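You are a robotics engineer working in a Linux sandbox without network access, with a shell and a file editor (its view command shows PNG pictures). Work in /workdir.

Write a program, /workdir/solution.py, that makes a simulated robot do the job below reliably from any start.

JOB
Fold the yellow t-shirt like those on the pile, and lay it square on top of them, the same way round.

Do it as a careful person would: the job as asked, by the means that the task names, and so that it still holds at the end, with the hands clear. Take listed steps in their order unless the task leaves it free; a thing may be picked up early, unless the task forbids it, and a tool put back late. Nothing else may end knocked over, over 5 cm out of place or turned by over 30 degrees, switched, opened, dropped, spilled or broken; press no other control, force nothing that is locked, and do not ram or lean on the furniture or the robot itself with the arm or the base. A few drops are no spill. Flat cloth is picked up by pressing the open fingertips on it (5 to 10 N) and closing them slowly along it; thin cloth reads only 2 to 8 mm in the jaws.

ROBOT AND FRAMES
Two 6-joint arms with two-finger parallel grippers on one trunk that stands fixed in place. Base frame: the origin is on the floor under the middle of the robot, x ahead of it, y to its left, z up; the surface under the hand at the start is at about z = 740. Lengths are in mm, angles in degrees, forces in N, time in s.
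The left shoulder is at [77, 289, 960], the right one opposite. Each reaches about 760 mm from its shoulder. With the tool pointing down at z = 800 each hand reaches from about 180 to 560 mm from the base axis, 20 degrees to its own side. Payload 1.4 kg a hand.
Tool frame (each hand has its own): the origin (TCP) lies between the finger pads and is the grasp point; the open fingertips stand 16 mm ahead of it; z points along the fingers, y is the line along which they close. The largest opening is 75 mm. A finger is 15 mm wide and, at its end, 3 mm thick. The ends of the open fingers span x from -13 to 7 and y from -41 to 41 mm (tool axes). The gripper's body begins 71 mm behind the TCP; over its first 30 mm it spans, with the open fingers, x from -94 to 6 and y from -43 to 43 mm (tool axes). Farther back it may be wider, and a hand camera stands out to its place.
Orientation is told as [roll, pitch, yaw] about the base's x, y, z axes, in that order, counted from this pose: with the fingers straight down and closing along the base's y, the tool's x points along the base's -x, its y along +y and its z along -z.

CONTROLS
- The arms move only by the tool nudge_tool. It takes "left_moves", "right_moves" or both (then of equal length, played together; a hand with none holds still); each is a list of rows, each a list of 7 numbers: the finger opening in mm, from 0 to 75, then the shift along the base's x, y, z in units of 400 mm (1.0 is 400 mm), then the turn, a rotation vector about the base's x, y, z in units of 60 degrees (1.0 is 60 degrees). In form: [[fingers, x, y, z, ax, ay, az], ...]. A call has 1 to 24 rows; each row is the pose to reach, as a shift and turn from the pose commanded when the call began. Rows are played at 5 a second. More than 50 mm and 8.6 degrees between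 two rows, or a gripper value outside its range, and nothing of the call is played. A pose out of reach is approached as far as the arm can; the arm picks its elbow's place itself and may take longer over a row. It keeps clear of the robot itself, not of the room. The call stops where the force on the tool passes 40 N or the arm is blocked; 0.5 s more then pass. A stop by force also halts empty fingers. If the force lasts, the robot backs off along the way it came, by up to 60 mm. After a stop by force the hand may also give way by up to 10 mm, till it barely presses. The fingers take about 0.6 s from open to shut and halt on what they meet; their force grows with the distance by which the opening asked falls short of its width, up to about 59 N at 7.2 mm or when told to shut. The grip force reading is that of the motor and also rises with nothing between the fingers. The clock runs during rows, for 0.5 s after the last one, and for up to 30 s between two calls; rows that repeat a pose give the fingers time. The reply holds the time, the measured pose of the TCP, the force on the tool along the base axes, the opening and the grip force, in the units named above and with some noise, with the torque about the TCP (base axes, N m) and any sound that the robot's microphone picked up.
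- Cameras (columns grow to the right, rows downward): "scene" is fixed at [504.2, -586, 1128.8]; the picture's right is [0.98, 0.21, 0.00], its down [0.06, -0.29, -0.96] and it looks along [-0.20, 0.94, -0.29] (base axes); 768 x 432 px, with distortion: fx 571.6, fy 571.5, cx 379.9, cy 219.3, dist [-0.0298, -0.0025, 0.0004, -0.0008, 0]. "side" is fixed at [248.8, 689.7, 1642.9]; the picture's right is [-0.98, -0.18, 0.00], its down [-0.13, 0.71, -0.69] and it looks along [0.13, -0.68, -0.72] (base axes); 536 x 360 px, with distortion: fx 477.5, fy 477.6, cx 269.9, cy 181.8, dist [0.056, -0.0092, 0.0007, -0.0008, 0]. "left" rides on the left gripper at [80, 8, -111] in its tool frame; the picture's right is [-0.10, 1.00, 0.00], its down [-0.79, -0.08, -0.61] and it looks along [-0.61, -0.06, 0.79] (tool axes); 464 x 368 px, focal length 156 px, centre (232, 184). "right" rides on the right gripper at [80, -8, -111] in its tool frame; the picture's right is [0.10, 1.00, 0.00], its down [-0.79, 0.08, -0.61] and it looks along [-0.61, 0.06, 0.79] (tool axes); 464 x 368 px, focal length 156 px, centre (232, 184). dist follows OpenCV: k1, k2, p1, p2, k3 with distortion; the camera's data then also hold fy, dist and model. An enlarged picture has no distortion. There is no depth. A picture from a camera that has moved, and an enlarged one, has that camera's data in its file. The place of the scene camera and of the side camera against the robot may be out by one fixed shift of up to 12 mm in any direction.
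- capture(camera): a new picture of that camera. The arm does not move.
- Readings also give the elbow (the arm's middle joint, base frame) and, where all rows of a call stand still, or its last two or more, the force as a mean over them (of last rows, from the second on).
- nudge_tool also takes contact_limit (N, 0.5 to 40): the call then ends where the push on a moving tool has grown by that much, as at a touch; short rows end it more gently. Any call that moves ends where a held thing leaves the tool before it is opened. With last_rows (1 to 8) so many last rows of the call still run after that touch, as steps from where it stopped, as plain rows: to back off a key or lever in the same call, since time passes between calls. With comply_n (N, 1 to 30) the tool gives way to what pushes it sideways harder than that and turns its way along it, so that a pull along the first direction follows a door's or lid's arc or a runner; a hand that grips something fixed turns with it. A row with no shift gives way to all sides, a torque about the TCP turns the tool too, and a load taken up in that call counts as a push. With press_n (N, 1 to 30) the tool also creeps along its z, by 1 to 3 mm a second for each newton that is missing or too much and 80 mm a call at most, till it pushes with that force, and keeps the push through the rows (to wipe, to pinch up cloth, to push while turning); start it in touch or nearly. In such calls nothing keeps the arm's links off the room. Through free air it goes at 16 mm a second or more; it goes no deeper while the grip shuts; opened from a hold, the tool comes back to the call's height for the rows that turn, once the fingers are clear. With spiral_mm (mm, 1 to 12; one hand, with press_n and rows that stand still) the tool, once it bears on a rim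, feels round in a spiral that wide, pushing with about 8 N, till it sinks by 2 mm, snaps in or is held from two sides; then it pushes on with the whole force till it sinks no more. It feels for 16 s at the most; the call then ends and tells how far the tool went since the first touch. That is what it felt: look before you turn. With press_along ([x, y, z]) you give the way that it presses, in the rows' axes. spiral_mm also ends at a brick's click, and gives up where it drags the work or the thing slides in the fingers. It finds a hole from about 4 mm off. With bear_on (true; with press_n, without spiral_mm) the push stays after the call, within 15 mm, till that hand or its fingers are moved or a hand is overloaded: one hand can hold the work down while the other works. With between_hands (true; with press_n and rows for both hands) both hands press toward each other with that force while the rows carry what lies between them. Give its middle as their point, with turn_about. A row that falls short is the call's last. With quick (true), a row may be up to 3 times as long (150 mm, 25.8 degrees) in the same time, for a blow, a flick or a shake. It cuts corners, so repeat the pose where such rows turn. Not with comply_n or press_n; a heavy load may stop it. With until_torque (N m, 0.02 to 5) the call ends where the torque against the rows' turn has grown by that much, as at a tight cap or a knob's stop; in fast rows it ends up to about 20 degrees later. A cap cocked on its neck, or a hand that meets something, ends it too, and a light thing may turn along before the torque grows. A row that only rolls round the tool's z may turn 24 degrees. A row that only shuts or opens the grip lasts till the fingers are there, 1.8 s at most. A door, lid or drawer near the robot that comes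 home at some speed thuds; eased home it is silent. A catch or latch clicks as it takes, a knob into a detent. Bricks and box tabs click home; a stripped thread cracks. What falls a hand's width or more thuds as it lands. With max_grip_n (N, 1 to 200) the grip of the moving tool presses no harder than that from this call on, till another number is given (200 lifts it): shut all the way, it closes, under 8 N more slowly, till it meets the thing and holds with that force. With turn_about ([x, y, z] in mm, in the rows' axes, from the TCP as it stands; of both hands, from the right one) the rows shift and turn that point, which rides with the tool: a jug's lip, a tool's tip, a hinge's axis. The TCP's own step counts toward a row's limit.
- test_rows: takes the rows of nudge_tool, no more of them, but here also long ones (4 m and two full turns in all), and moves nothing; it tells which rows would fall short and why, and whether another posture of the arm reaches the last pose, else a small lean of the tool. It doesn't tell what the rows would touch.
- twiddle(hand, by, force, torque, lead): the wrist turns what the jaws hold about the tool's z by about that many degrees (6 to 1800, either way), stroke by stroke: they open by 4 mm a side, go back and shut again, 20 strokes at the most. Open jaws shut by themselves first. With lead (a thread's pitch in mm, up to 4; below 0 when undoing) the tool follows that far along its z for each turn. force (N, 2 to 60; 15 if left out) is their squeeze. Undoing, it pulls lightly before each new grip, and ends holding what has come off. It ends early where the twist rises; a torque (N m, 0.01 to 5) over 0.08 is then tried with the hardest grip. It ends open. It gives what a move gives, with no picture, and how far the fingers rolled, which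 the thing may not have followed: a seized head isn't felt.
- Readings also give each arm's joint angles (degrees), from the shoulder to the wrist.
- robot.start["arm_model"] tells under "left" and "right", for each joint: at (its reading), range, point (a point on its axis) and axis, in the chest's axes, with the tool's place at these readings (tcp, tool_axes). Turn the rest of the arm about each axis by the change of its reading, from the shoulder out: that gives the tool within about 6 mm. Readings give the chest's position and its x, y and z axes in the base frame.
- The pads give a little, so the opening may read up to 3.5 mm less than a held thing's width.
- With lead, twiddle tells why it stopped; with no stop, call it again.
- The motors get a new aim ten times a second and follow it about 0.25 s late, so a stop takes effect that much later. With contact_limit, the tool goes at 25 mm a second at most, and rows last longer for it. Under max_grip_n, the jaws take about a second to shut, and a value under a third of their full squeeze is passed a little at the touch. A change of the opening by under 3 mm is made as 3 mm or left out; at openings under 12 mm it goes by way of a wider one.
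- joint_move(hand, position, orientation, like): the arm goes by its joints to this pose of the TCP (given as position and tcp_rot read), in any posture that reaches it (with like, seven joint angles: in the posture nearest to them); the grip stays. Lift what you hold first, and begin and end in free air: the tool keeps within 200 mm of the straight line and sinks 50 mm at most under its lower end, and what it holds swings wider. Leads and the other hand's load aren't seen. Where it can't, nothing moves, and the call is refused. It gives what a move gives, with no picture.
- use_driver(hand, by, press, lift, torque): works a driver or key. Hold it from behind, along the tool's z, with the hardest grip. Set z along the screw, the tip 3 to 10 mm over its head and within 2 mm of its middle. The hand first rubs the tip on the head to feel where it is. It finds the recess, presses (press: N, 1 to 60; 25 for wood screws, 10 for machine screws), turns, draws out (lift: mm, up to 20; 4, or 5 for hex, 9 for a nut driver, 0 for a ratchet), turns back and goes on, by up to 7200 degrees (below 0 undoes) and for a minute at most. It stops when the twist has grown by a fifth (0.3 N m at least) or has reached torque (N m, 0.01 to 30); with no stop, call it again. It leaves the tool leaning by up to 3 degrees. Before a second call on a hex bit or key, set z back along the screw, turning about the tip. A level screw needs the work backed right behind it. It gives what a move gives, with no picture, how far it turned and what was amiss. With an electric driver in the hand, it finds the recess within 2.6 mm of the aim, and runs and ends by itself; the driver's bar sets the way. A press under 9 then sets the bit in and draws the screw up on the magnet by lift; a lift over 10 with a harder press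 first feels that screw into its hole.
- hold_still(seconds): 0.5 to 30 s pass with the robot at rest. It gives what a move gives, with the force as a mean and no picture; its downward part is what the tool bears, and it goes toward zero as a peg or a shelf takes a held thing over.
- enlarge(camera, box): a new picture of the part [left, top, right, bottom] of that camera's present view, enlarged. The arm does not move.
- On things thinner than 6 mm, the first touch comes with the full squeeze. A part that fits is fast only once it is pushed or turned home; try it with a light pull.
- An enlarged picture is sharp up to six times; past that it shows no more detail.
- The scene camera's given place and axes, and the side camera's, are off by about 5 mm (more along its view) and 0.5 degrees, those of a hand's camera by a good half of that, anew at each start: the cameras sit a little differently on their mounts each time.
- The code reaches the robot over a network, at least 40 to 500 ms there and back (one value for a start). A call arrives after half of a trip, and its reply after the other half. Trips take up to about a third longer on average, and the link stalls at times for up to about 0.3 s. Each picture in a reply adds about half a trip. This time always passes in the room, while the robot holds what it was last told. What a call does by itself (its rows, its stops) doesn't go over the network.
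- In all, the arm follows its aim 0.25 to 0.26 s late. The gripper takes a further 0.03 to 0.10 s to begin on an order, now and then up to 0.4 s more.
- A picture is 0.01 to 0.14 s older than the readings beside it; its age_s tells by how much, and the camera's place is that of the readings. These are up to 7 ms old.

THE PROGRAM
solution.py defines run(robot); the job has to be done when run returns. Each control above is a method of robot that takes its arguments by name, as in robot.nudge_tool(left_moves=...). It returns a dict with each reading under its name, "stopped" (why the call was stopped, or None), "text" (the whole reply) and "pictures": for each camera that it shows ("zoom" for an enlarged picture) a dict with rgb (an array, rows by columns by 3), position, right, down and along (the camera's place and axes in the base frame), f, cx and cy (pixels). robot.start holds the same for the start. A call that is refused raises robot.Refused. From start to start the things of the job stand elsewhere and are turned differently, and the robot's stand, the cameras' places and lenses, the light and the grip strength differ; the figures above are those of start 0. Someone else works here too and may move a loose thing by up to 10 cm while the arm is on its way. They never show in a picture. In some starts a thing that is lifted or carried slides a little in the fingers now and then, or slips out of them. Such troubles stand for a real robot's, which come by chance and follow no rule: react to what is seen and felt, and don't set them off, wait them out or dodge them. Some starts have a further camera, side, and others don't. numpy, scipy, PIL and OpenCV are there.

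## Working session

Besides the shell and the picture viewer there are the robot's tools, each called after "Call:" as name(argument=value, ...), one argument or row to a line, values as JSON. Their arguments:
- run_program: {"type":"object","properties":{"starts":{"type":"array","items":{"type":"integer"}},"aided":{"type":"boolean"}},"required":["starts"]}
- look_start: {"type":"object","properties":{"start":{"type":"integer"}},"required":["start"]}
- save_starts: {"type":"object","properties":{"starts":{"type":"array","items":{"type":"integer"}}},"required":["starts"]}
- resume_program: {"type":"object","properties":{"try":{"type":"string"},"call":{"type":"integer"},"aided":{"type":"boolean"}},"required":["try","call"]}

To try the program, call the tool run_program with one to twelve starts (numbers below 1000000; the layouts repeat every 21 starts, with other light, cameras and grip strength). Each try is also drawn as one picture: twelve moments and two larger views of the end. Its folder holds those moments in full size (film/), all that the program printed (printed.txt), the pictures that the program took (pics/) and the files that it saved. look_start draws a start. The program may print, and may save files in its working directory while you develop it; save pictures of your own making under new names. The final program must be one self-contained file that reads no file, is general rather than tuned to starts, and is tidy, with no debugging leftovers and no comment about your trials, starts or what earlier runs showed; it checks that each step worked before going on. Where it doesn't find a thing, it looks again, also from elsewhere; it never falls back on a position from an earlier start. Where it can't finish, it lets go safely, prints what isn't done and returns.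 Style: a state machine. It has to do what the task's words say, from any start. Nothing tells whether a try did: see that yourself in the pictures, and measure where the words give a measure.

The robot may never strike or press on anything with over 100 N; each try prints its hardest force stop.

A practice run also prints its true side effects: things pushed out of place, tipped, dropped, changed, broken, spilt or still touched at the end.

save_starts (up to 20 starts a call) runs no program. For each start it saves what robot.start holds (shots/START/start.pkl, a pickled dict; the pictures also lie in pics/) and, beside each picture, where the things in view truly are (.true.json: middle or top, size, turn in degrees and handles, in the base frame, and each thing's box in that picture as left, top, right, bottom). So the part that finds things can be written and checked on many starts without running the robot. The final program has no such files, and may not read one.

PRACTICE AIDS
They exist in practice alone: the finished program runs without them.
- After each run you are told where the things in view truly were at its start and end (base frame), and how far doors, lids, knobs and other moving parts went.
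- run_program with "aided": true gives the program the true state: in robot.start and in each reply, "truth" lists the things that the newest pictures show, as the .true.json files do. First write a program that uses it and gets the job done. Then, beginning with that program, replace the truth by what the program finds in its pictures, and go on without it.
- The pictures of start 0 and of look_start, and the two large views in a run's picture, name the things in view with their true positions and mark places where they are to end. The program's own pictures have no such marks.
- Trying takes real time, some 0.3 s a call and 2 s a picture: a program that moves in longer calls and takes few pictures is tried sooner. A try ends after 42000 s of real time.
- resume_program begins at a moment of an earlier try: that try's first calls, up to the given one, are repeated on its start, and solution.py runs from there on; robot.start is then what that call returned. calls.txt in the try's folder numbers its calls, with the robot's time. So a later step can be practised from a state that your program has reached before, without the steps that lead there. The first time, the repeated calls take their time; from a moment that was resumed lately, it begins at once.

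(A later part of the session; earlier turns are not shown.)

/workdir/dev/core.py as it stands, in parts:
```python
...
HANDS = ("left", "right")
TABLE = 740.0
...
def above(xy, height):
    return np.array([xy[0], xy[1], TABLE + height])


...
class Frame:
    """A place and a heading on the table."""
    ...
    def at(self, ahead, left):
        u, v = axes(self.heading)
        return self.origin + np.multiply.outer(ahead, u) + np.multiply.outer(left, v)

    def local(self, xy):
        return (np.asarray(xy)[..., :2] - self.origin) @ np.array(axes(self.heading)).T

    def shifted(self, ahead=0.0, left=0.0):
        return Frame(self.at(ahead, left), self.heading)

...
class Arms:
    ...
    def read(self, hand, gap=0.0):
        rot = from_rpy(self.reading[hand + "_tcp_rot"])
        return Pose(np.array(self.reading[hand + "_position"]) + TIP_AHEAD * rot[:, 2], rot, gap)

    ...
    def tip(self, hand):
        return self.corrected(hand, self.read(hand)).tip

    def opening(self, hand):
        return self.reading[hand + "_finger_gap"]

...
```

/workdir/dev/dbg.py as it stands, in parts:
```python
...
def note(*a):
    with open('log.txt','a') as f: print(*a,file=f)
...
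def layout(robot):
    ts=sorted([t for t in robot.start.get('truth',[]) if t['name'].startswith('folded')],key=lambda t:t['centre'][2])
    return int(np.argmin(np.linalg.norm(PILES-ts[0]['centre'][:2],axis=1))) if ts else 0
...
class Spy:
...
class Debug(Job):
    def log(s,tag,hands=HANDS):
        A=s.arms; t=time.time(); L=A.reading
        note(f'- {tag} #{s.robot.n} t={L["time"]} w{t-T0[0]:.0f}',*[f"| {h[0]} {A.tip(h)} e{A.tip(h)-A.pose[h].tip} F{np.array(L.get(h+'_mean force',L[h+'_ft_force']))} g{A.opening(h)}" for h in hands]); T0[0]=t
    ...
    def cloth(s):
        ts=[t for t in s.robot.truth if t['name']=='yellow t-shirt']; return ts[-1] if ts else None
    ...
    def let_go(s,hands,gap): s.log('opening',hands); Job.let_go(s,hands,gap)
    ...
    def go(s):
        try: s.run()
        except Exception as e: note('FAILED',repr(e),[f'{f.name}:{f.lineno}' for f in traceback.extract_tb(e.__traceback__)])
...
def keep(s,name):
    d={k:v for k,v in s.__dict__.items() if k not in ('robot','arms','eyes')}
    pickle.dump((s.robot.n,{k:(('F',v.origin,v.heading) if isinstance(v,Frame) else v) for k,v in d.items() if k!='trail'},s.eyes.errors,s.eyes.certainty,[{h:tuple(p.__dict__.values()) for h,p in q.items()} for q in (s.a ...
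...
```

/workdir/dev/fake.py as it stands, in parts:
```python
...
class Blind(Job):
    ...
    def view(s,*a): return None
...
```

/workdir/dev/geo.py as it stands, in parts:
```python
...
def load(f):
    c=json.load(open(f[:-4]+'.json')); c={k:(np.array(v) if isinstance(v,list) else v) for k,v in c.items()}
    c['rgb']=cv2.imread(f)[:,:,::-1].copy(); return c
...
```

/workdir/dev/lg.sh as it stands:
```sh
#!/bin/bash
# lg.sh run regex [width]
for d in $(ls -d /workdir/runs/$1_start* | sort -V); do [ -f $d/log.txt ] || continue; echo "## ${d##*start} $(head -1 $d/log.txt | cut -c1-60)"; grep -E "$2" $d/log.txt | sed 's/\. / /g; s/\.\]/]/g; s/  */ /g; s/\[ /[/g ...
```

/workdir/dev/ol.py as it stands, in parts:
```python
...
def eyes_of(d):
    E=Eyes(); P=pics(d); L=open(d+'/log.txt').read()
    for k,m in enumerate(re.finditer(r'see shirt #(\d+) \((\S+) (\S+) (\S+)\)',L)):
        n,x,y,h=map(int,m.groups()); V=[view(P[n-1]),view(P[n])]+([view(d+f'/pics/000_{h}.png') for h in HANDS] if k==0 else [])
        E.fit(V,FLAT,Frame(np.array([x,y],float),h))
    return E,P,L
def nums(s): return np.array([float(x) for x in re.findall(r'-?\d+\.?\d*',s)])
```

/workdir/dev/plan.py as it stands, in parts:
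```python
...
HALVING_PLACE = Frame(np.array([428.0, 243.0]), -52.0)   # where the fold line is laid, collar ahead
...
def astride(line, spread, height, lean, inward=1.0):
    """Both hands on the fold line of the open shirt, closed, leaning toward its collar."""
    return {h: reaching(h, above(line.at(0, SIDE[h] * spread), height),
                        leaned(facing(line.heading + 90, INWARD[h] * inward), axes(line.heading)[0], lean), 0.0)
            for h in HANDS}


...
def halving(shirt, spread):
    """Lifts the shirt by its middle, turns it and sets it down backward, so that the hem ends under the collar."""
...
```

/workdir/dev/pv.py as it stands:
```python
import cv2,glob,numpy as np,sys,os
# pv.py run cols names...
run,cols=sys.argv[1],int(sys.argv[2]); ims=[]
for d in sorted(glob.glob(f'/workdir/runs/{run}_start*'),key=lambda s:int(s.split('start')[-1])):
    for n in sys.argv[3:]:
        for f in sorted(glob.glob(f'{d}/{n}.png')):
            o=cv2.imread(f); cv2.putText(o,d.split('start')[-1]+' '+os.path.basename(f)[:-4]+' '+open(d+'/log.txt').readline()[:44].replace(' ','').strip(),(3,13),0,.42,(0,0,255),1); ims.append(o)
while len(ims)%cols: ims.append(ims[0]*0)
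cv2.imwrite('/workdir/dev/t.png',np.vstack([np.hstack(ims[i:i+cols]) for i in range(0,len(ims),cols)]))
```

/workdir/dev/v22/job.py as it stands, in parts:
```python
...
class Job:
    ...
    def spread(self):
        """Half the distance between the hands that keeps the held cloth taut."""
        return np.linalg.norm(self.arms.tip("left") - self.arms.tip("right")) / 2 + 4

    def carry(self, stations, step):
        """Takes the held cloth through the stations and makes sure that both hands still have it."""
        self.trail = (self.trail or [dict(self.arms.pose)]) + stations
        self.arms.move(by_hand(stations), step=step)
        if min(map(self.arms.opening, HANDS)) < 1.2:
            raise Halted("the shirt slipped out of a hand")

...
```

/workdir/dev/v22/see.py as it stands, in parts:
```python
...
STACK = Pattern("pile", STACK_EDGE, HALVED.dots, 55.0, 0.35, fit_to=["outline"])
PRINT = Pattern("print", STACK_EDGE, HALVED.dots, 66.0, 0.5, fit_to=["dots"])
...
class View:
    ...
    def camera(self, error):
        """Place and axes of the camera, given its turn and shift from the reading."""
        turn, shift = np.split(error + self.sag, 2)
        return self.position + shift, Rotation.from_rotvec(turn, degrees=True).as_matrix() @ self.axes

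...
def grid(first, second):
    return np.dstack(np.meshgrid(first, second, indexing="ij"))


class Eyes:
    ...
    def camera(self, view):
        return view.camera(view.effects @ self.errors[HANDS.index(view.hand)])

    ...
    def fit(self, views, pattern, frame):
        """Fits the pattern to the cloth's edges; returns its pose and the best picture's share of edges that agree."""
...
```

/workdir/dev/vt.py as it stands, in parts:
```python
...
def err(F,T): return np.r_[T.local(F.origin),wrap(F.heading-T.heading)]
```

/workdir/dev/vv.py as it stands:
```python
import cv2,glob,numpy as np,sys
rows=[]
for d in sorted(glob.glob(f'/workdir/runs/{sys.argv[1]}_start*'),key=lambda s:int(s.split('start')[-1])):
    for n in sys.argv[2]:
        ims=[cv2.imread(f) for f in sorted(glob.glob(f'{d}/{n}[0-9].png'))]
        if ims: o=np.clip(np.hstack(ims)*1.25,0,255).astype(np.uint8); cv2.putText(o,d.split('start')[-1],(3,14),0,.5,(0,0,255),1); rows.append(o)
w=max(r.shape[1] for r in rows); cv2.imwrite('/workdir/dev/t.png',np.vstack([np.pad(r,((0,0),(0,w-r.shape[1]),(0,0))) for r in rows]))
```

View /workdir/dev/t.png

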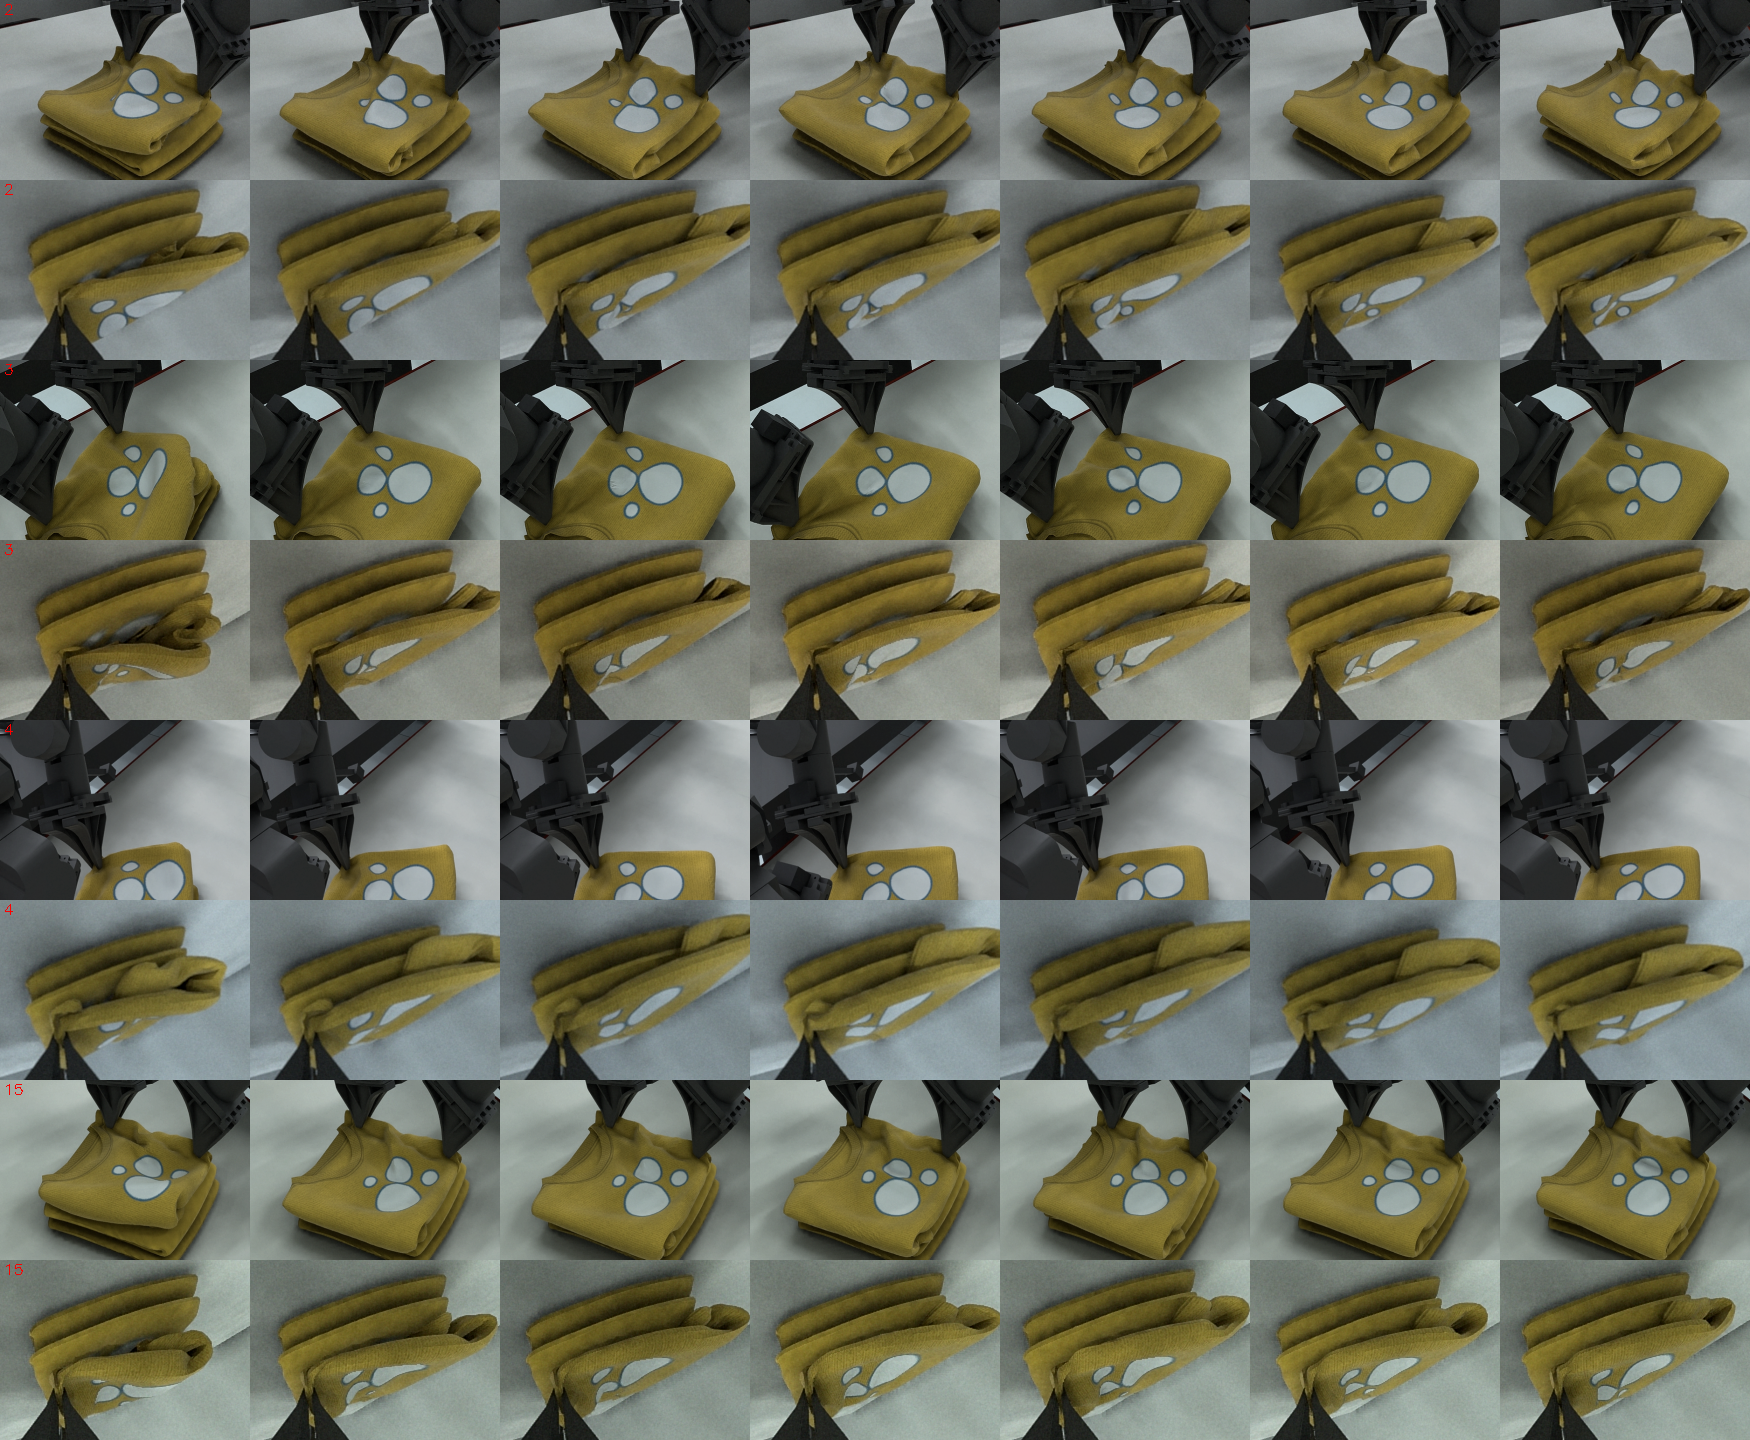

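```bash
cd /workdir; cat dev/ol.py dev/vt.py dev/vt8.py; ls runs/024_start3/pics | grep png | tr '\n' ' '; ls runs/025_start3/pics | grep png | tr '\n' ' '
```

```text
# offline helpers: views of a run by call number, with the eyes as the run had them
import re,os,glob,sys
exec(open('/workdir/dev/vt.py').read())
def pics(d):
    calls=[int(l.split()[0]) for l in open(d+'/calls.txt') if 'capture' in l]
    return dict(zip(calls,[f for f in sorted(glob.glob(d+'/pics/*.png')) if not os.path.basename(f).startswith('000')]))
def eyes_of(d):
    E=Eyes(); P=pics(d); L=open(d+'/log.txt').read()
    for k,m in enumerate(re.finditer(r'see shirt #(\d+) \((\S+) (\S+) (\S+)\)',L)):
        n,x,y,h=map(int,m.groups()); V=[view(P[n-1]),view(P[n])]+([view(d+f'/pics/000_{h}.png') for h in HANDS] if k==0 else [])
        E.fit(V,FLAT,Frame(np.array([x,y],float),h))
    return E,P,L
def nums(s): return np.array([float(x) for x in re.findall(r'-?\d+\.?\d*',s)])
import sys,glob,json,re,os,pickle,time
exec(open('/workdir/dev/core.py').read()); exec(open('/workdir/dev/see.py').read())
np.set_printoptions(precision=1,suppress=True,linewidth=190)
src=open('/workdir/dev/cal.py').read(); exec(src[src.index('def pic'):src.index('def tool_of')])
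def view(f):
    h='left' if 'left' in os.path.basename(f) else 'right'; p=pic(f); ax=np.column_stack([p['right'],p['down'],p['along']])
    U,_,Vt=np.linalg.svd(ax@CAM[h][1].T); R=U@Vt; return View(h,p,Pose(np.array(p['position'])+R@([0,0,16]-CAM[h][0]),R,0))
def err(F,T): return np.r_[T.local(F.origin),wrap(F.heading-T.heading)]
exec(open('/workdir/dev/ol.py').read()); exec(open('/workdir/dev/plan.py').read())
SLV={0:34,2:-11,3:-19,4:56,5:-2,7:33,11:-9,13:36,15:27,20:16}
ST=laying(FOLDING_PLACE,80)[0][0],side_grips(HALVING_PLACE.shifted(99))
for s in SLV:
    d=f'/workdir/runs/019_start{s}'; t=time.time(); E,P,L=eyes_of(d); t=time.time()-t
    e=[[(lambda A,g:(A@E.errors[i,:6]+g)[3:])(*reading_error(h,st[h].tip,st[h].rot)) for i,h in enumerate(HANDS)] for st in ST]
    dz=(e[0][1]-e[0][0])[2]; db=(e[1][1]-e[1][0])[:2]@axes(-52)[1]
    m=re.search(r'see shirt #(\d+)',L); n=int(m.group(1)); T=flat_truth(s).shifted(FOLD_AT); F,a=E.fit([view(P[n-1]),view(P[n])],FLAT,T)
    out=[]
    for m in re.finditer(r'see pile #(\d+) \((\S+) (\S+) (\S+)\).*true \(.*\) \((\S+) (\S+) (\S+)\)',L.split('== inspect')[0].split('== grip_halved')[0]):
        n,x,y,h,a,b,c=map(int,m.groups()); G=Frame(np.array([x,y],float),h); TT=Frame(G.at(a,b),h+c); G2,ag=E.fit([view(P[n])],PILE,G); out.append((err(G,TT),err(G2,TT)))
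    print('%2d slv %3d dz %5.1f db %5.1f tot %5.1f'%(s,SLV[s],dz,db,dz+db),'%.1fs'%t,err(F,T),'pile first',out[0][0].round(),out[0][1].round(),'last',out[-1][0].round(),out[-1][1].round())
000_left.png 000_right.png 000_scene.png 000_side.png 002_left.png 003_right.png 006_left.png 007_right.png 022_right.png 024_right.png 032_right.png 034_right.png 042_right.png 045_right.png 053_right.png 055_left.png 058_left.png 059_right.png 068_side.png 072_left.png 073_right.png 078_right.png 081_left.png 000_left.png 000_right.png 000_scene.png 000_side.png 002_left.png 003_right.png 006_left.png 007_right.png 022_right.png 024_right.png 032_right.png 035_right.png 043_right.png 046_right.png 054_right.png 056_left.png 059_left.png 060_right.png 072_left.png 073_zoom.png 078_left.png 079_zoom.png 085_left.png 086_zoom.png 091_left.png 092_zoom.png 097_left.png 098_zoom.png 103_left.png 104_zoom.png 109_left.png 110_zoom.png 115_right.png 
```

```bash
cd /workdir; cat > dev/vt9.py <<'E'
exec(open('/workdir/dev/ol.py').read())
ims=[]
for s in (0,2,3,4,5,6,9,11,15,20):
    d=f'/workdir/runs/024_start{s}'; E,P,L=eyes_of(d); K=sorted(P); V=[view(P[K[-4]]),view(P[K[-3]])]
    m=re.findall(r'see pile #(\d+) \((\S+) (\S+) (\S+)\)',L.split('== grip_halved')[0])[-1]; pile=Frame(np.array(m[1:3],float),float(m[3]))
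    top=view(P[K[-2]]); R,a=E.fit([top],PRINT,E.fit([top],STACK,pile)[0]); o=nums([l for l in L.split('\n') if l.startswith('ON')][0])
    out=[]
    for vs in (V,V[:1],V[1:]): F,ag=E.fit(vs,PRINT,pile.shifted(0,5)); out+=[err(F,pile).round(),'%.2f'%ag]
    print('%2d'%s,'top',err(R,pile).round(),*out,'RL',o[23]-o[0],'FL',o[21]-o[0],'neck',o[27:29]-o[:2])
    for v,f in zip(V,(P[K[-4]],P[K[-3]])):
        cells=grid(np.arange(130,-130,-1.5),np.arange(130,-130,-1.5)); pos,turn=E.camera(v)
        loc=(np.dstack([pile.at(cells[...,0],cells[...,1]),np.full(cells.shape[:2],TABLE+66)])-pos)@turn
        im=cv2.remap(cv2.imread(f),(v.centre+v.focal*loc[...,:2]/loc[...,2:]).astype(np.float32),None,cv2.INTER_CUBIC)
        for x,y,r in PRINT.dots: c=(130-pile.local(R.at(x,y)))/1.5; cv2.circle(im,(int(c[1]),int(c[0])),int(r/1.5),(0,0,255),1)
        ims.append(im)
cv2.imwrite('/workdir/dev/t.png',np.vstack([np.hstack(ims[0::2]),np.hstack(ims[1::2])]))
E
python3 dev/vt9.py
```

```text
 0 top [-2. 14.  4.] [-17. -12. -13.] 0.49 [-34. -30. -15.] 0.43 [8. 8. 4.] 0.49 RL -115.0 FL 87.0 neck [92. 14.]
 2 top [-11.  11.  -0.] [  3.  -6. -10.] 0.47 [ -6. -20. -15.] 0.52 [ 62. -35.   5.] 0.42 RL -124.0 FL 81.0 neck [84. -2.]
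 3 top [10. 15. -0.] [-12.   7.  -1.] 0.48 [-14. -21. -18.] 0.36 [19.  2. 13.] 0.66 RL -110.0 FL 98.0 neck [100.   4.]
 4 top [-10.   9.  -3.] [-53. -17. -18.] 0.46 [-86. -46. -14.] 0.22 [  7. -28. -19.] 0.50 RL -104.0 FL 95.0 neck [84. -7.]
 5 top [ 8. 10.  2.] [ 17. -29. -20.] 0.62 [-100.   11.   42.] 0.52 [34. 16. 28.] 0.35 RL -100.0 FL 104.0 neck [99. -8.]
 6 top [-3.  4. -4.] [-8. 16. 11.] 0.86 [-136.  -44.    7.] 0.67 [ 2. 10. 12.] 0.83 RL -110.0 FL 102.0 neck [93. -3.]
 9 top [1. 6. 0.] [ 12. -33. -21.] 0.60 [-50. -15.   7.] 0.42 [ 47. -43.  -8.] 0.45 RL -101.0 FL 80.0 neck [86. -7.]
11 top [-4.  8. -2.] [ 5. -7. -5.] 0.56 [ 5. -5. -5.] 0.54 [ 55. -28.  12.] 0.59 RL -108.0 FL 86.0 neck [89. -3.]
15 top [ 6.  6. -1.] [-21.  35.  35.] 0.52 [-138.   -3.   36.] 0.50 [ 30. -12.  17.] 0.59 RL -103.0 FL 114.0 neck [95. -6.]
20 top [-13.   2.  -2.] [  1. -23. -22.] 0.61 [-26. -44. -23.] 0.60 [ 61. -24.   8.] 0.55 RL -98.0 FL 104.0 neck [86. -6.]
```

View /workdir/dev/t.png

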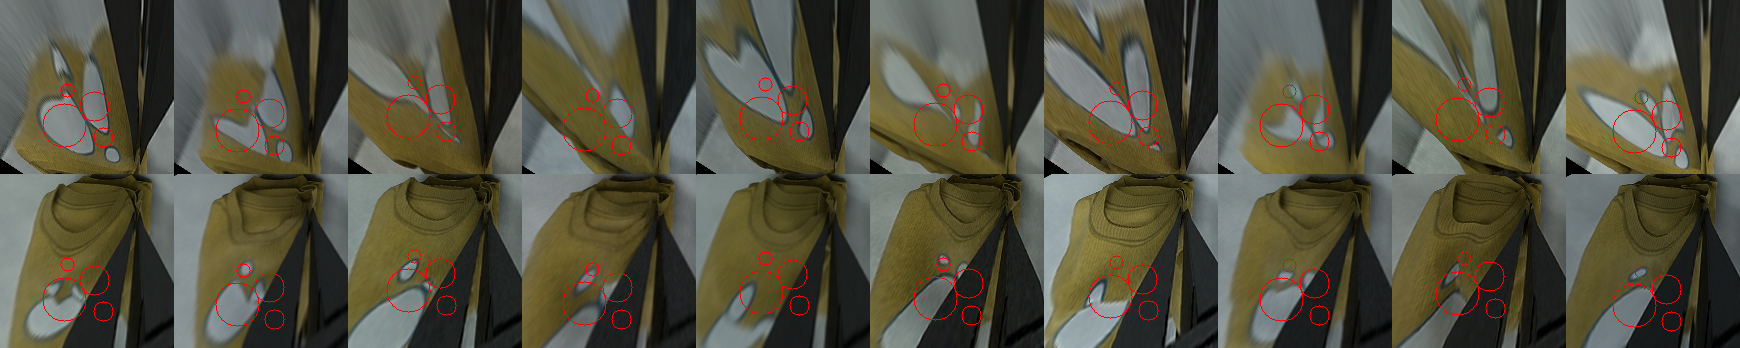

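```bash
cd /workdir; for r in 024 025; do for d in $(ls -d runs/${r}_start* | sort -V); do echo -n "${d##*start} "; grep "see halved" $d/log.txt | tail -1 | sed 's/.*corners//; s/\. / /g; s/  */ /g'; done; done; python3 - <<'E'
exec(open('/workdir/dev/ol.py').read())
ims=[]
for s in (0,2,3,4,5,6,9,11,15,20):
    d=f'/workdir/runs/024_start{s}'; E,P,L=eyes_of(d); m=re.findall(r'see halved shirt #(\d+) \((\S+) (\S+) (\S+)\)',L)[0]; F=Frame(np.array(m[1:3],float),float(m[3])); f=P[int(m[0])]; v=view(f)
    cells=grid(np.arange(150,-150,-1.5),np.arange(260,-260,-1.5)); pos,turn=E.camera(v)
    loc=(np.dstack([F.at(cells[...,0],cells[...,1]),np.full(cells.shape[:2],TABLE+12)])-pos)@turn
    ims.append(np.clip(cv2.remap(cv2.imread(f),(v.centre+v.focal*loc[...,:2]/loc[...,2:]).astype(np.float32),None,cv2.INTER_CUBIC)*1.25,0,255))
cv2.imwrite('/workdir/dev/t.png',np.vstack([np.hstack(ims[:5]),np.hstack(ims[5:])]))
E
```

```text
0  [ 82 184 68 -130 -23 -196 -15 204.] neck [95 14.] top 774.0
2  [ 79 177 95 -126 -36 -172 -19 202.] neck [89 9.] top 772.0
3  [ 86 170 93 -141 -16 -186 -22 193.] neck [95 13.] top 766.0
4  [ 58 171 74 -138 -42 -170 -27 185.] neck [83 4.] top 771.0
5  [ 86 172 69 -140 -23 -175 -16 178.] neck [97 2.] top 772.0
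6  [ 83 183 90 -143 -37 -179 4 193.] neck [91 7.] top 770.0
9  [ 81 179 72 -145 -33 -187 -26 181.] neck [87 7.] top 770.0
11  [ 79 160 78 -136 -15 -164 -14 191.] neck [92 3.] top 764.0
15  [ 64 161 41 -119 -33 -174 -14 190.] neck [86 3.] top 775.0
20  [ 96 153 75 -156 -35 -182 -18 178.] neck [83 5.] top 764.0
2  [ 85 169 91 -140 -25 -201 -19 184.] neck [97 8.] top 771.0
3  [ 96 158 46 -133 -5 -170 -12 176.] neck [101 6.] top 766.0
4  [ 81 187 79 -126 -40 -175 -14 198.] neck [85 9.] top 765.0
15  [ 81 176 98 -136 -29 -164 -35 201.] neck [84 13.] top 770.0[ WARN:0@8.562] global loadsave.cpp:1063 imwrite_ Unsupported depth image for selected encoder is fallbacked to CV_8U.
```

View /workdir/dev/t.png

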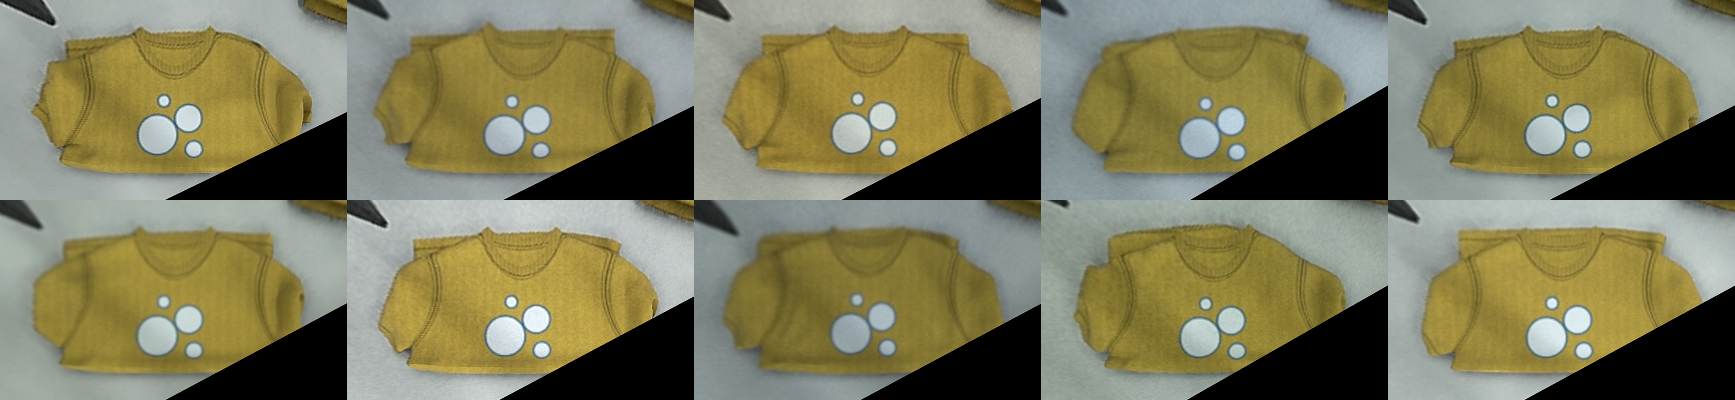

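```bash
cd /workdir; cat > dev/e16.py <<'E'
class Try(Debug):
    def halve(s):
        keep(s,'gripped'); spread=s.spread()
        lift,swing,lay=halving(s.shirt,spread); s.carry(lift,25); s.carry(swing,22)
        for i,V in enumerate(VAR):
            sp=spread+V.get('more',0); end=V.get('end',0); top=V.get('top',0)
            mk=lambda L:[astride(HALVING_PLACE.shifted(a),sp,z,ln,max(a,0)/230) for a,z,ln in L]
            if i: s.carry(mk(((60,90,12),(150,200,18),(220,248,15),(270+top,248,15))),25)
            s.carry(mk(V.get('path',((230,205,22),(120,110,22),(30,35,14),(0,12,8)))),18)
            s.robot.capture(camera='side'); t=s.cloth(); T=HALVING_PLACE.shifted(end)
            c=s.robot.start['pictures']['side']; x=(above(T.at(100,0),10)-c['position'])@np.array([c['right'],c['down'],c['along']]).T
            u,v,r=c['cx']+c['f']*x[0]/x[2],c['cy']+c['f']*x[1]/x[2],c['f']*260/x[2]; H,W=np.shape(c['rgb'])[:2]
            z=s.robot.enlarge(camera='side',box=[int(max(u-r,0)),int(max(v-r*.65,0)),int(min(u+r,W)),int(min(v+r*.65,H))])['pictures']['zoom']['rgb']
            cv2.imwrite(f's{i}.png',cv2.resize(np.asarray(z,np.uint8)[:,:,::-1],(330,215),interpolation=cv2.INTER_AREA))
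            note('V',i,'hands',*[T.local(s.arms.tip(h)) for h in HANDS],'own',T.local(np.array(t['own_corners'])).ravel(),'neck',T.local(t['neck']),t['centre'][2],t['top_z'],s.arms.opening('left'),s.arms.opening('right'))
        s.let_go(HANDS,26)
VAR=[{},{},dict(end=-45,path=((230,200,22),(110,100,22),(20,35,14),(-20,14,8),(-45,12,8))),dict(path=((230,160,22),(120,70,22),(30,20,14),(0,12,8))),dict(end=-45,more=8,path=((230,200,22),(110,100,22),(20,35,14),(-20,14,8),(-45,12,8)))]
def run(robot):
    note(layout(robot)); J=Try(Spy(robot)); J.go(); J.log('end')
E
dev/mk.sh dev/core.py dev/see.py dev/plan.py dev/job.py dev/dbg.py dev/e16.py
```

```text
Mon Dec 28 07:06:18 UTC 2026
```

Call:
run_program(
  starts=[2,3,5,15],
  aided=true,
)

```text
start 2: the program ran to its end; ended at 89 s after 34 calls; force stops 0; side effects: none; picture: runs/026_start2/film.png
truly, at the start (base frame, mm): yellow t-shirt middle [509.0, 69.0, 742.0], its own corners (two of the hem, then the upper outer ends) [[323.0, 285.0, 742.0], [245.0, -38.0, 742.0], [562.0, -203.0, 743.0], [679.0, 288.0, 743.0]], the middle of its top edge [706.0, 22.0, 742.0], 100% lying open; folded yellow t-shirt middle [335.0, -360.0, 771.0], turned -66.0 degrees; folded yellow t-shirt middle [332.0, -359.0, 750.0], turned -68.0 degrees
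truly, at the end (base frame, mm): yellow t-shirt middle [459.0, 210.0, 746.0], its own corners (two of the hem, then the upper outer ends) [[647.0, 225.0, 745.0], [411.0, 38.0, 751.0], [317.0, 92.0, 741.0], [617.0, 303.0, 741.0]], the middle of its top edge [525.0, 123.0, 746.0], 55% lying open

start 3: the program ran to its end; ended at 82 s after 34 calls; force stops 0; side effects: none; picture: runs/026_start3/film.png
truly, at the start (base frame, mm): yellow t-shirt middle [546.0, 49.0, 742.0], its own corners (two of the hem, then the upper outer ends) [[313.0, 213.0, 742.0], [317.0, -120.0, 742.0], [664.0, -202.0, 743.0], [658.0, 302.0, 743.0]], the middle of its top edge [749.0, 51.0, 742.0], 100% lying open; folded yellow t-shirt middle [378.0, -323.0, 771.0], turned -71.0 degrees; folded yellow t-shirt middle [376.0, -317.0, 750.0], turned -74.0 degrees
truly, at the end (base frame, mm): yellow t-shirt middle [456.0, 217.0, 746.0], its own corners (two of the hem, then the upper outer ends) [[641.0, 236.0, 742.0], [388.0, 56.0, 751.0], [319.0, 99.0, 741.0], [608.0, 332.0, 741.0]], the middle of its top edge [525.0, 123.0, 744.0], 54% lying open

start 5: the program ran to its end; ended at 88 s after 41 calls; force stops 0; side effects: kid tee is still touched; picture: runs/026_start5/film.png
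truly, at the start (base frame, mm): yellow t-shirt middle [492.0, 46.0, 742.0], its own corners (two of the hem, then the upper outer ends) [[278.0, 235.0, 742.0], [245.0, -96.0, 742.0], [581.0, -216.0, 743.0], [631.0, 286.0, 743.0]], the middle of its top edge [694.0, 26.0, 742.0], 100% lying open; folded yellow t-shirt middle [551.0, -382.0, 771.0], turned -108.0 degrees; folded yellow t-shirt middle [550.0, -377.0, 750.0], turned -110.0 degrees
truly, at the end (base frame, mm): yellow t-shirt middle [470.0, 215.0, 746.0], its own corners (two of the hem, then the upper outer ends) [[654.0, 242.0, 742.0], [434.0, 28.0, 742.0], [324.0, 83.0, 741.0], [601.0, 330.0, 741.0]], the middle of its top edge [543.0, 131.0, 746.0], 54% lying open
Not done: survey (could not find the open shirt and the pile)
Not done: park (a pose was out of reach)

start 15: the program ran to its end; ended at 89 s after 34 calls; force stops 0; side effects: none; picture: runs/026_start15/film.png
truly, at the start (base frame, mm): yellow t-shirt middle [515.0, -30.0, 742.0], its own corners (two of the hem, then the upper outer ends) [[267.0, 111.0, 742.0], [303.0, -220.0, 742.0], [656.0, -268.0, 743.0], [602.0, 234.0, 743.0]], the middle of its top edge [717.0, -8.0, 742.0], 100% lying open; folded yellow t-shirt middle [484.0, -490.0, 771.0], turned -69.0 degrees; folded yellow t-shirt middle [482.0, -487.0, 750.0], turned -71.0 degrees
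truly, at the end (base frame, mm): yellow t-shirt middle [455.0, 217.0, 746.0], its own corners (two of the hem, then the upper outer ends) [[652.0, 227.0, 742.0], [403.0, 32.0, 742.0], [303.0, 108.0, 741.0], [608.0, 326.0, 741.0]], the middle of its top edge [517.0, 126.0, 747.0], 55% lying open
```

```bash
cd /workdir; dev/lg.sh 026 '^(V |TROUBLE|STOP|FAILED)' 170; python3 dev/vv.py 026 s
```

```text
## 2 2
V 0 hands [1 146] [2 -148] own [184 179 182 -128 88 -202 121 179] neck [199 7] 747.0 772.0 3.8 3.8
V 1 hands [1 146] [2 -148] own [185 165 185 -128 90 -188 116 185] neck [199 8] 747.0 772.0 3.8 3.8
V 2 hands [1 144] [-1 -148] own [194 159 191 -140 88 -182 113 184] neck [198 2] 746.0 772.0 3.8 3.8
V 3 hands [1 144] [1 -149] own [191 177 194 -139 94 -190 112 186] neck [200 5] 746.0 770.0 3.8 3.8
V 4 hands [1 150] [-1 -151] own [195 162 197 -139 96 -180 115 187] neck [199 4] 746.0 766.0 3.8 3.8
## 3 3
V 0 hands [-0 146] [2 -147] own [185 160 155 -136 82 -184 79 189] neck [198 6] 748.0 772.0 3.4 2.9
V 1 hands [1 146] [3 -149] own [181 173 166 -142 95 -176 81 189] neck [199 7] 747.0 769.0 3.4 2.9
V 2 hands [-1 145] [-2 -145] own [179 159 157 -142 91 -173 80 188] neck [198 6] 747.0 769.0 3.4 2.9
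V 3 hands [4 147] [5 -147] own [182 161 164 -141 98 -175 86 198] neck [201 8] 748.0 771.0 3.4 2.9
V 4 hands [0 148] [0 -152] own [180 165 170 -146 94 -175 84 196] neck [198 5] 747.0 770.0 3.1 2.9
## 5 5
V 0 hands [1 144] [4 -149] own [186 160 198 -153 90 -192 83 176] neck [202 2] 747.0 773.0 3.5 3.8
V 1 hands [2 147] [3 -148] own [187 171 201 -148 93 -189 90 183] neck [203 3] 747.0 770.0 3.5 3.8
STOP 21 ["right hand out of reach, approached as far as the arm can: row 23 (row 23: the arm would meet the robot's body; short by 7.0 mm and 1.0 degrees)", "left joints 
TROUBLE halve Halted('a pose was out of reach') ['run:773', 'halve:1084', 'carry:894', 'move:278', 'play:305']
STOP 22 ["right hand out of reach, approached as far as the arm can: row 1 (row 1: the arm would meet the robot's body; short by 28.0 mm and 3.0 degrees)", "left joints a
STOP 24 ["right hand out of reach, approached as far as the arm can: row 1 (row 1: the arm would meet the robot's body; short by 23.0 mm and 1.0 degrees)", "left joints a
STOP 25 ["right hand out of reach, approached as far as the arm can: row 1 (row 1: the arm would meet the robot's body; short by 44.0 mm and 1.0 degrees)", "left joints a
TROUBLE survey Halted('a pose was out of reach') ['run:773', 'f:1063', 'survey:911', 'travel:853', 'move:278', 'play:305']
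STOP 27 ["right hand out of reach, approached as far as the arm can: row 1 (row 1: the arm would meet the robot's body; short by 22.0 mm and 1.0 degrees)", "left joints a
STOP 28 ["right hand out of reach, approached as far as the arm can: row 1 (row 1: the arm would meet the robot's body; short by 45.0 mm and 1.0 degrees)", "left joints a
TROUBLE survey Halted('a pose was out of reach') ['run:773', 'f:1063', 'survey:911', 'travel:853', 'move:278', 'play:305']
STOP 30 ["right hand out of reach, approached as far as the arm can: row 1 (row 1: the arm would meet the robot's body; short by 22.0 mm and 1.0 degrees)", "right joints 
STOP 31 ["right hand out of reach, approached as far as the arm can: row 1 (row 1: the arm would meet the robot's body; short by 44.0 mm and 1.0 degrees)", "left joints a
TROUBLE survey Halted('a pose was out of reach') ['run:773', 'f:1063', 'survey:911', 'travel:853', 'move:278', 'play:305']
STOP 33 ["right hand out of reach, approached as far as the arm can: row 1 (row 1: the arm would meet the robot's body; short by 22.0 mm and 1.0 degrees)", "right joints 
TROUBLE survey Unfinished('could not find the open shirt and the pile') ['run:773', 'f:1063', 'survey:908', 'attempt:796']
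STOP 35 ["right hand out of reach, approached as far as the arm can: row 1 (row 1: the arm would meet the robot's body; short by 22.0 mm and 1.0 degrees)", "right joints 
STOP 36 ["right hand out of reach, approached as far as the arm can: row 1 (row 1: the arm would meet the robot's body; short by 44.0 mm and 1.0 degrees)", "left joints a
TROUBLE park Halted('a pose was out of reach') ['run:773', 'f:1063', 'park:1000', 'travel:853', 'move:278', 'play:305']
STOP 38 ["right hand out of reach, approached as far as the arm can: row 1 (row 1: the arm would meet the robot's body; short by 22.0 mm and 1.0 degrees)", "right joints 
STOP 39 ["right hand out of reach, approached as far as the arm can: row 1 (row 1: the arm would meet the robot's body; short by 45.0 mm and 1.0 degrees)", "left joints a
TROUBLE park Halted('a pose was out of reach') ['run:773', 'f:1063', 'park:1000', 'travel:853', 'move:278', 'play:305']
STOP 41 ["right hand out of reach, approached as far as the arm can: row 1 (row 1: the arm would meet the robot's body; short by 22.0 mm and 1.0 degrees)", "right joints 
## 15 15
V 0 hands [0 146] [3 -146] own [181 170 211 -148 71 -185 85 193] neck [189 3] 748.0 773.0 2.7 3.1
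V 1 hands [3 145] [2 -147] own [180 164 209 -150 73 -180 88 194] neck [192 2] 747.0 770.0 2.7 3.1
V 2 hands [2 143] [-3 -145] own [184 164 203 -155 65 -178 88 193] neck [191 -3] 747.0 770.0 2.7 2.9
V 3 hands [1 144] [1 -147] own [206 168 206 -154 81 -180 87 193] neck [193 0] 747.0 768.0 2.7 2.9
V 4 hands [1 151] [-3 -148] own [196 167 196 -150 74 -182 90 193] neck [191 -1] 747.0 769.0 2.5 2.9
```

View /workdir/dev/t.png

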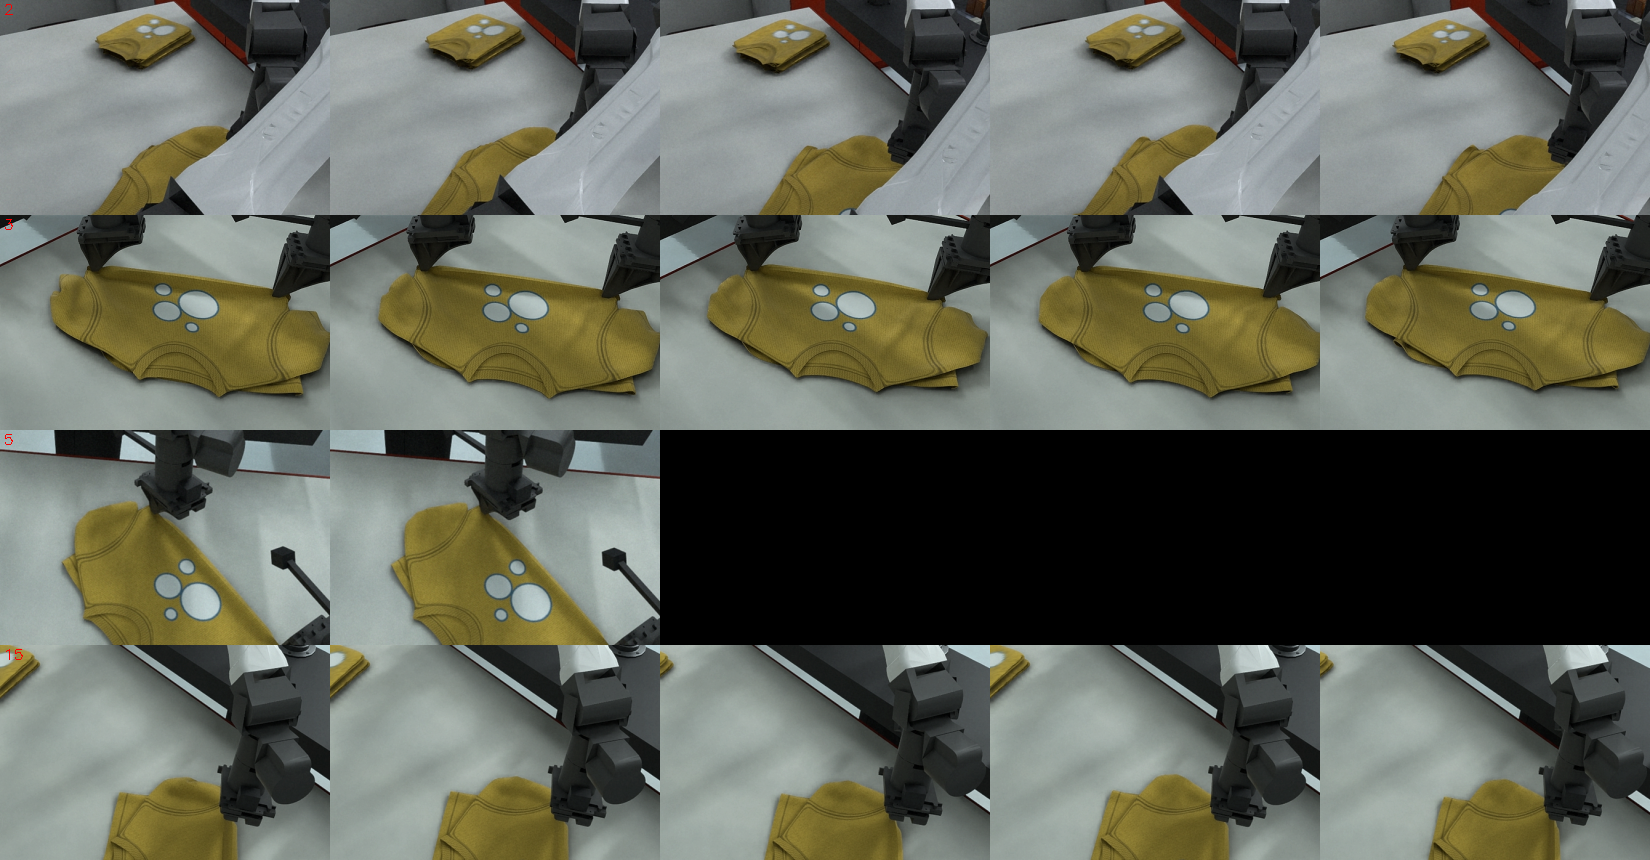

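```bash
cd /workdir; python3 - <<'E'
import pickle
d=pickle.load(open('runs/025_start3/pinched.pkl','rb'))
for t in d[-1]: print(t)
E
python3 dev/pv.py 025 4 fold
```

```text
{'name': 'yellow t-shirt', 'centre': [485.0, 178.0, 748.0], 'corners': [[370.0, 17.0, 745.0], [674.0, 193.0, 750.0], [603.0, 351.0, 743.0], [301.0, 147.0, 748.0]], 'top_z': 766.0, 'own_corners': [[669.0, 192.0, 742.0], [412.0, 46.0, 751.0], [351.0, 62.0, 741.0], [614.0, 287.0, 741.0]], 'lies_open': 0.53, 'neck': [554.0, 92.0, 748.0]}
{'name': 'folded yellow t-shirt', 'centre': [416.0, -197.0, 750.0], 'size': [189.0, 229.0, 21.0], 'yaw': -156.0, 'tilt': 0, 'foot_top_z': [738.0, 762.0]}
{'name': 'folded yellow t-shirt', 'centre': [417.0, -200.0, 771.0], 'size': [189.0, 229.0, 21.0], 'yaw': -154.0, 'tilt': 0, 'foot_top_z': [761.0, 782.0]}
```

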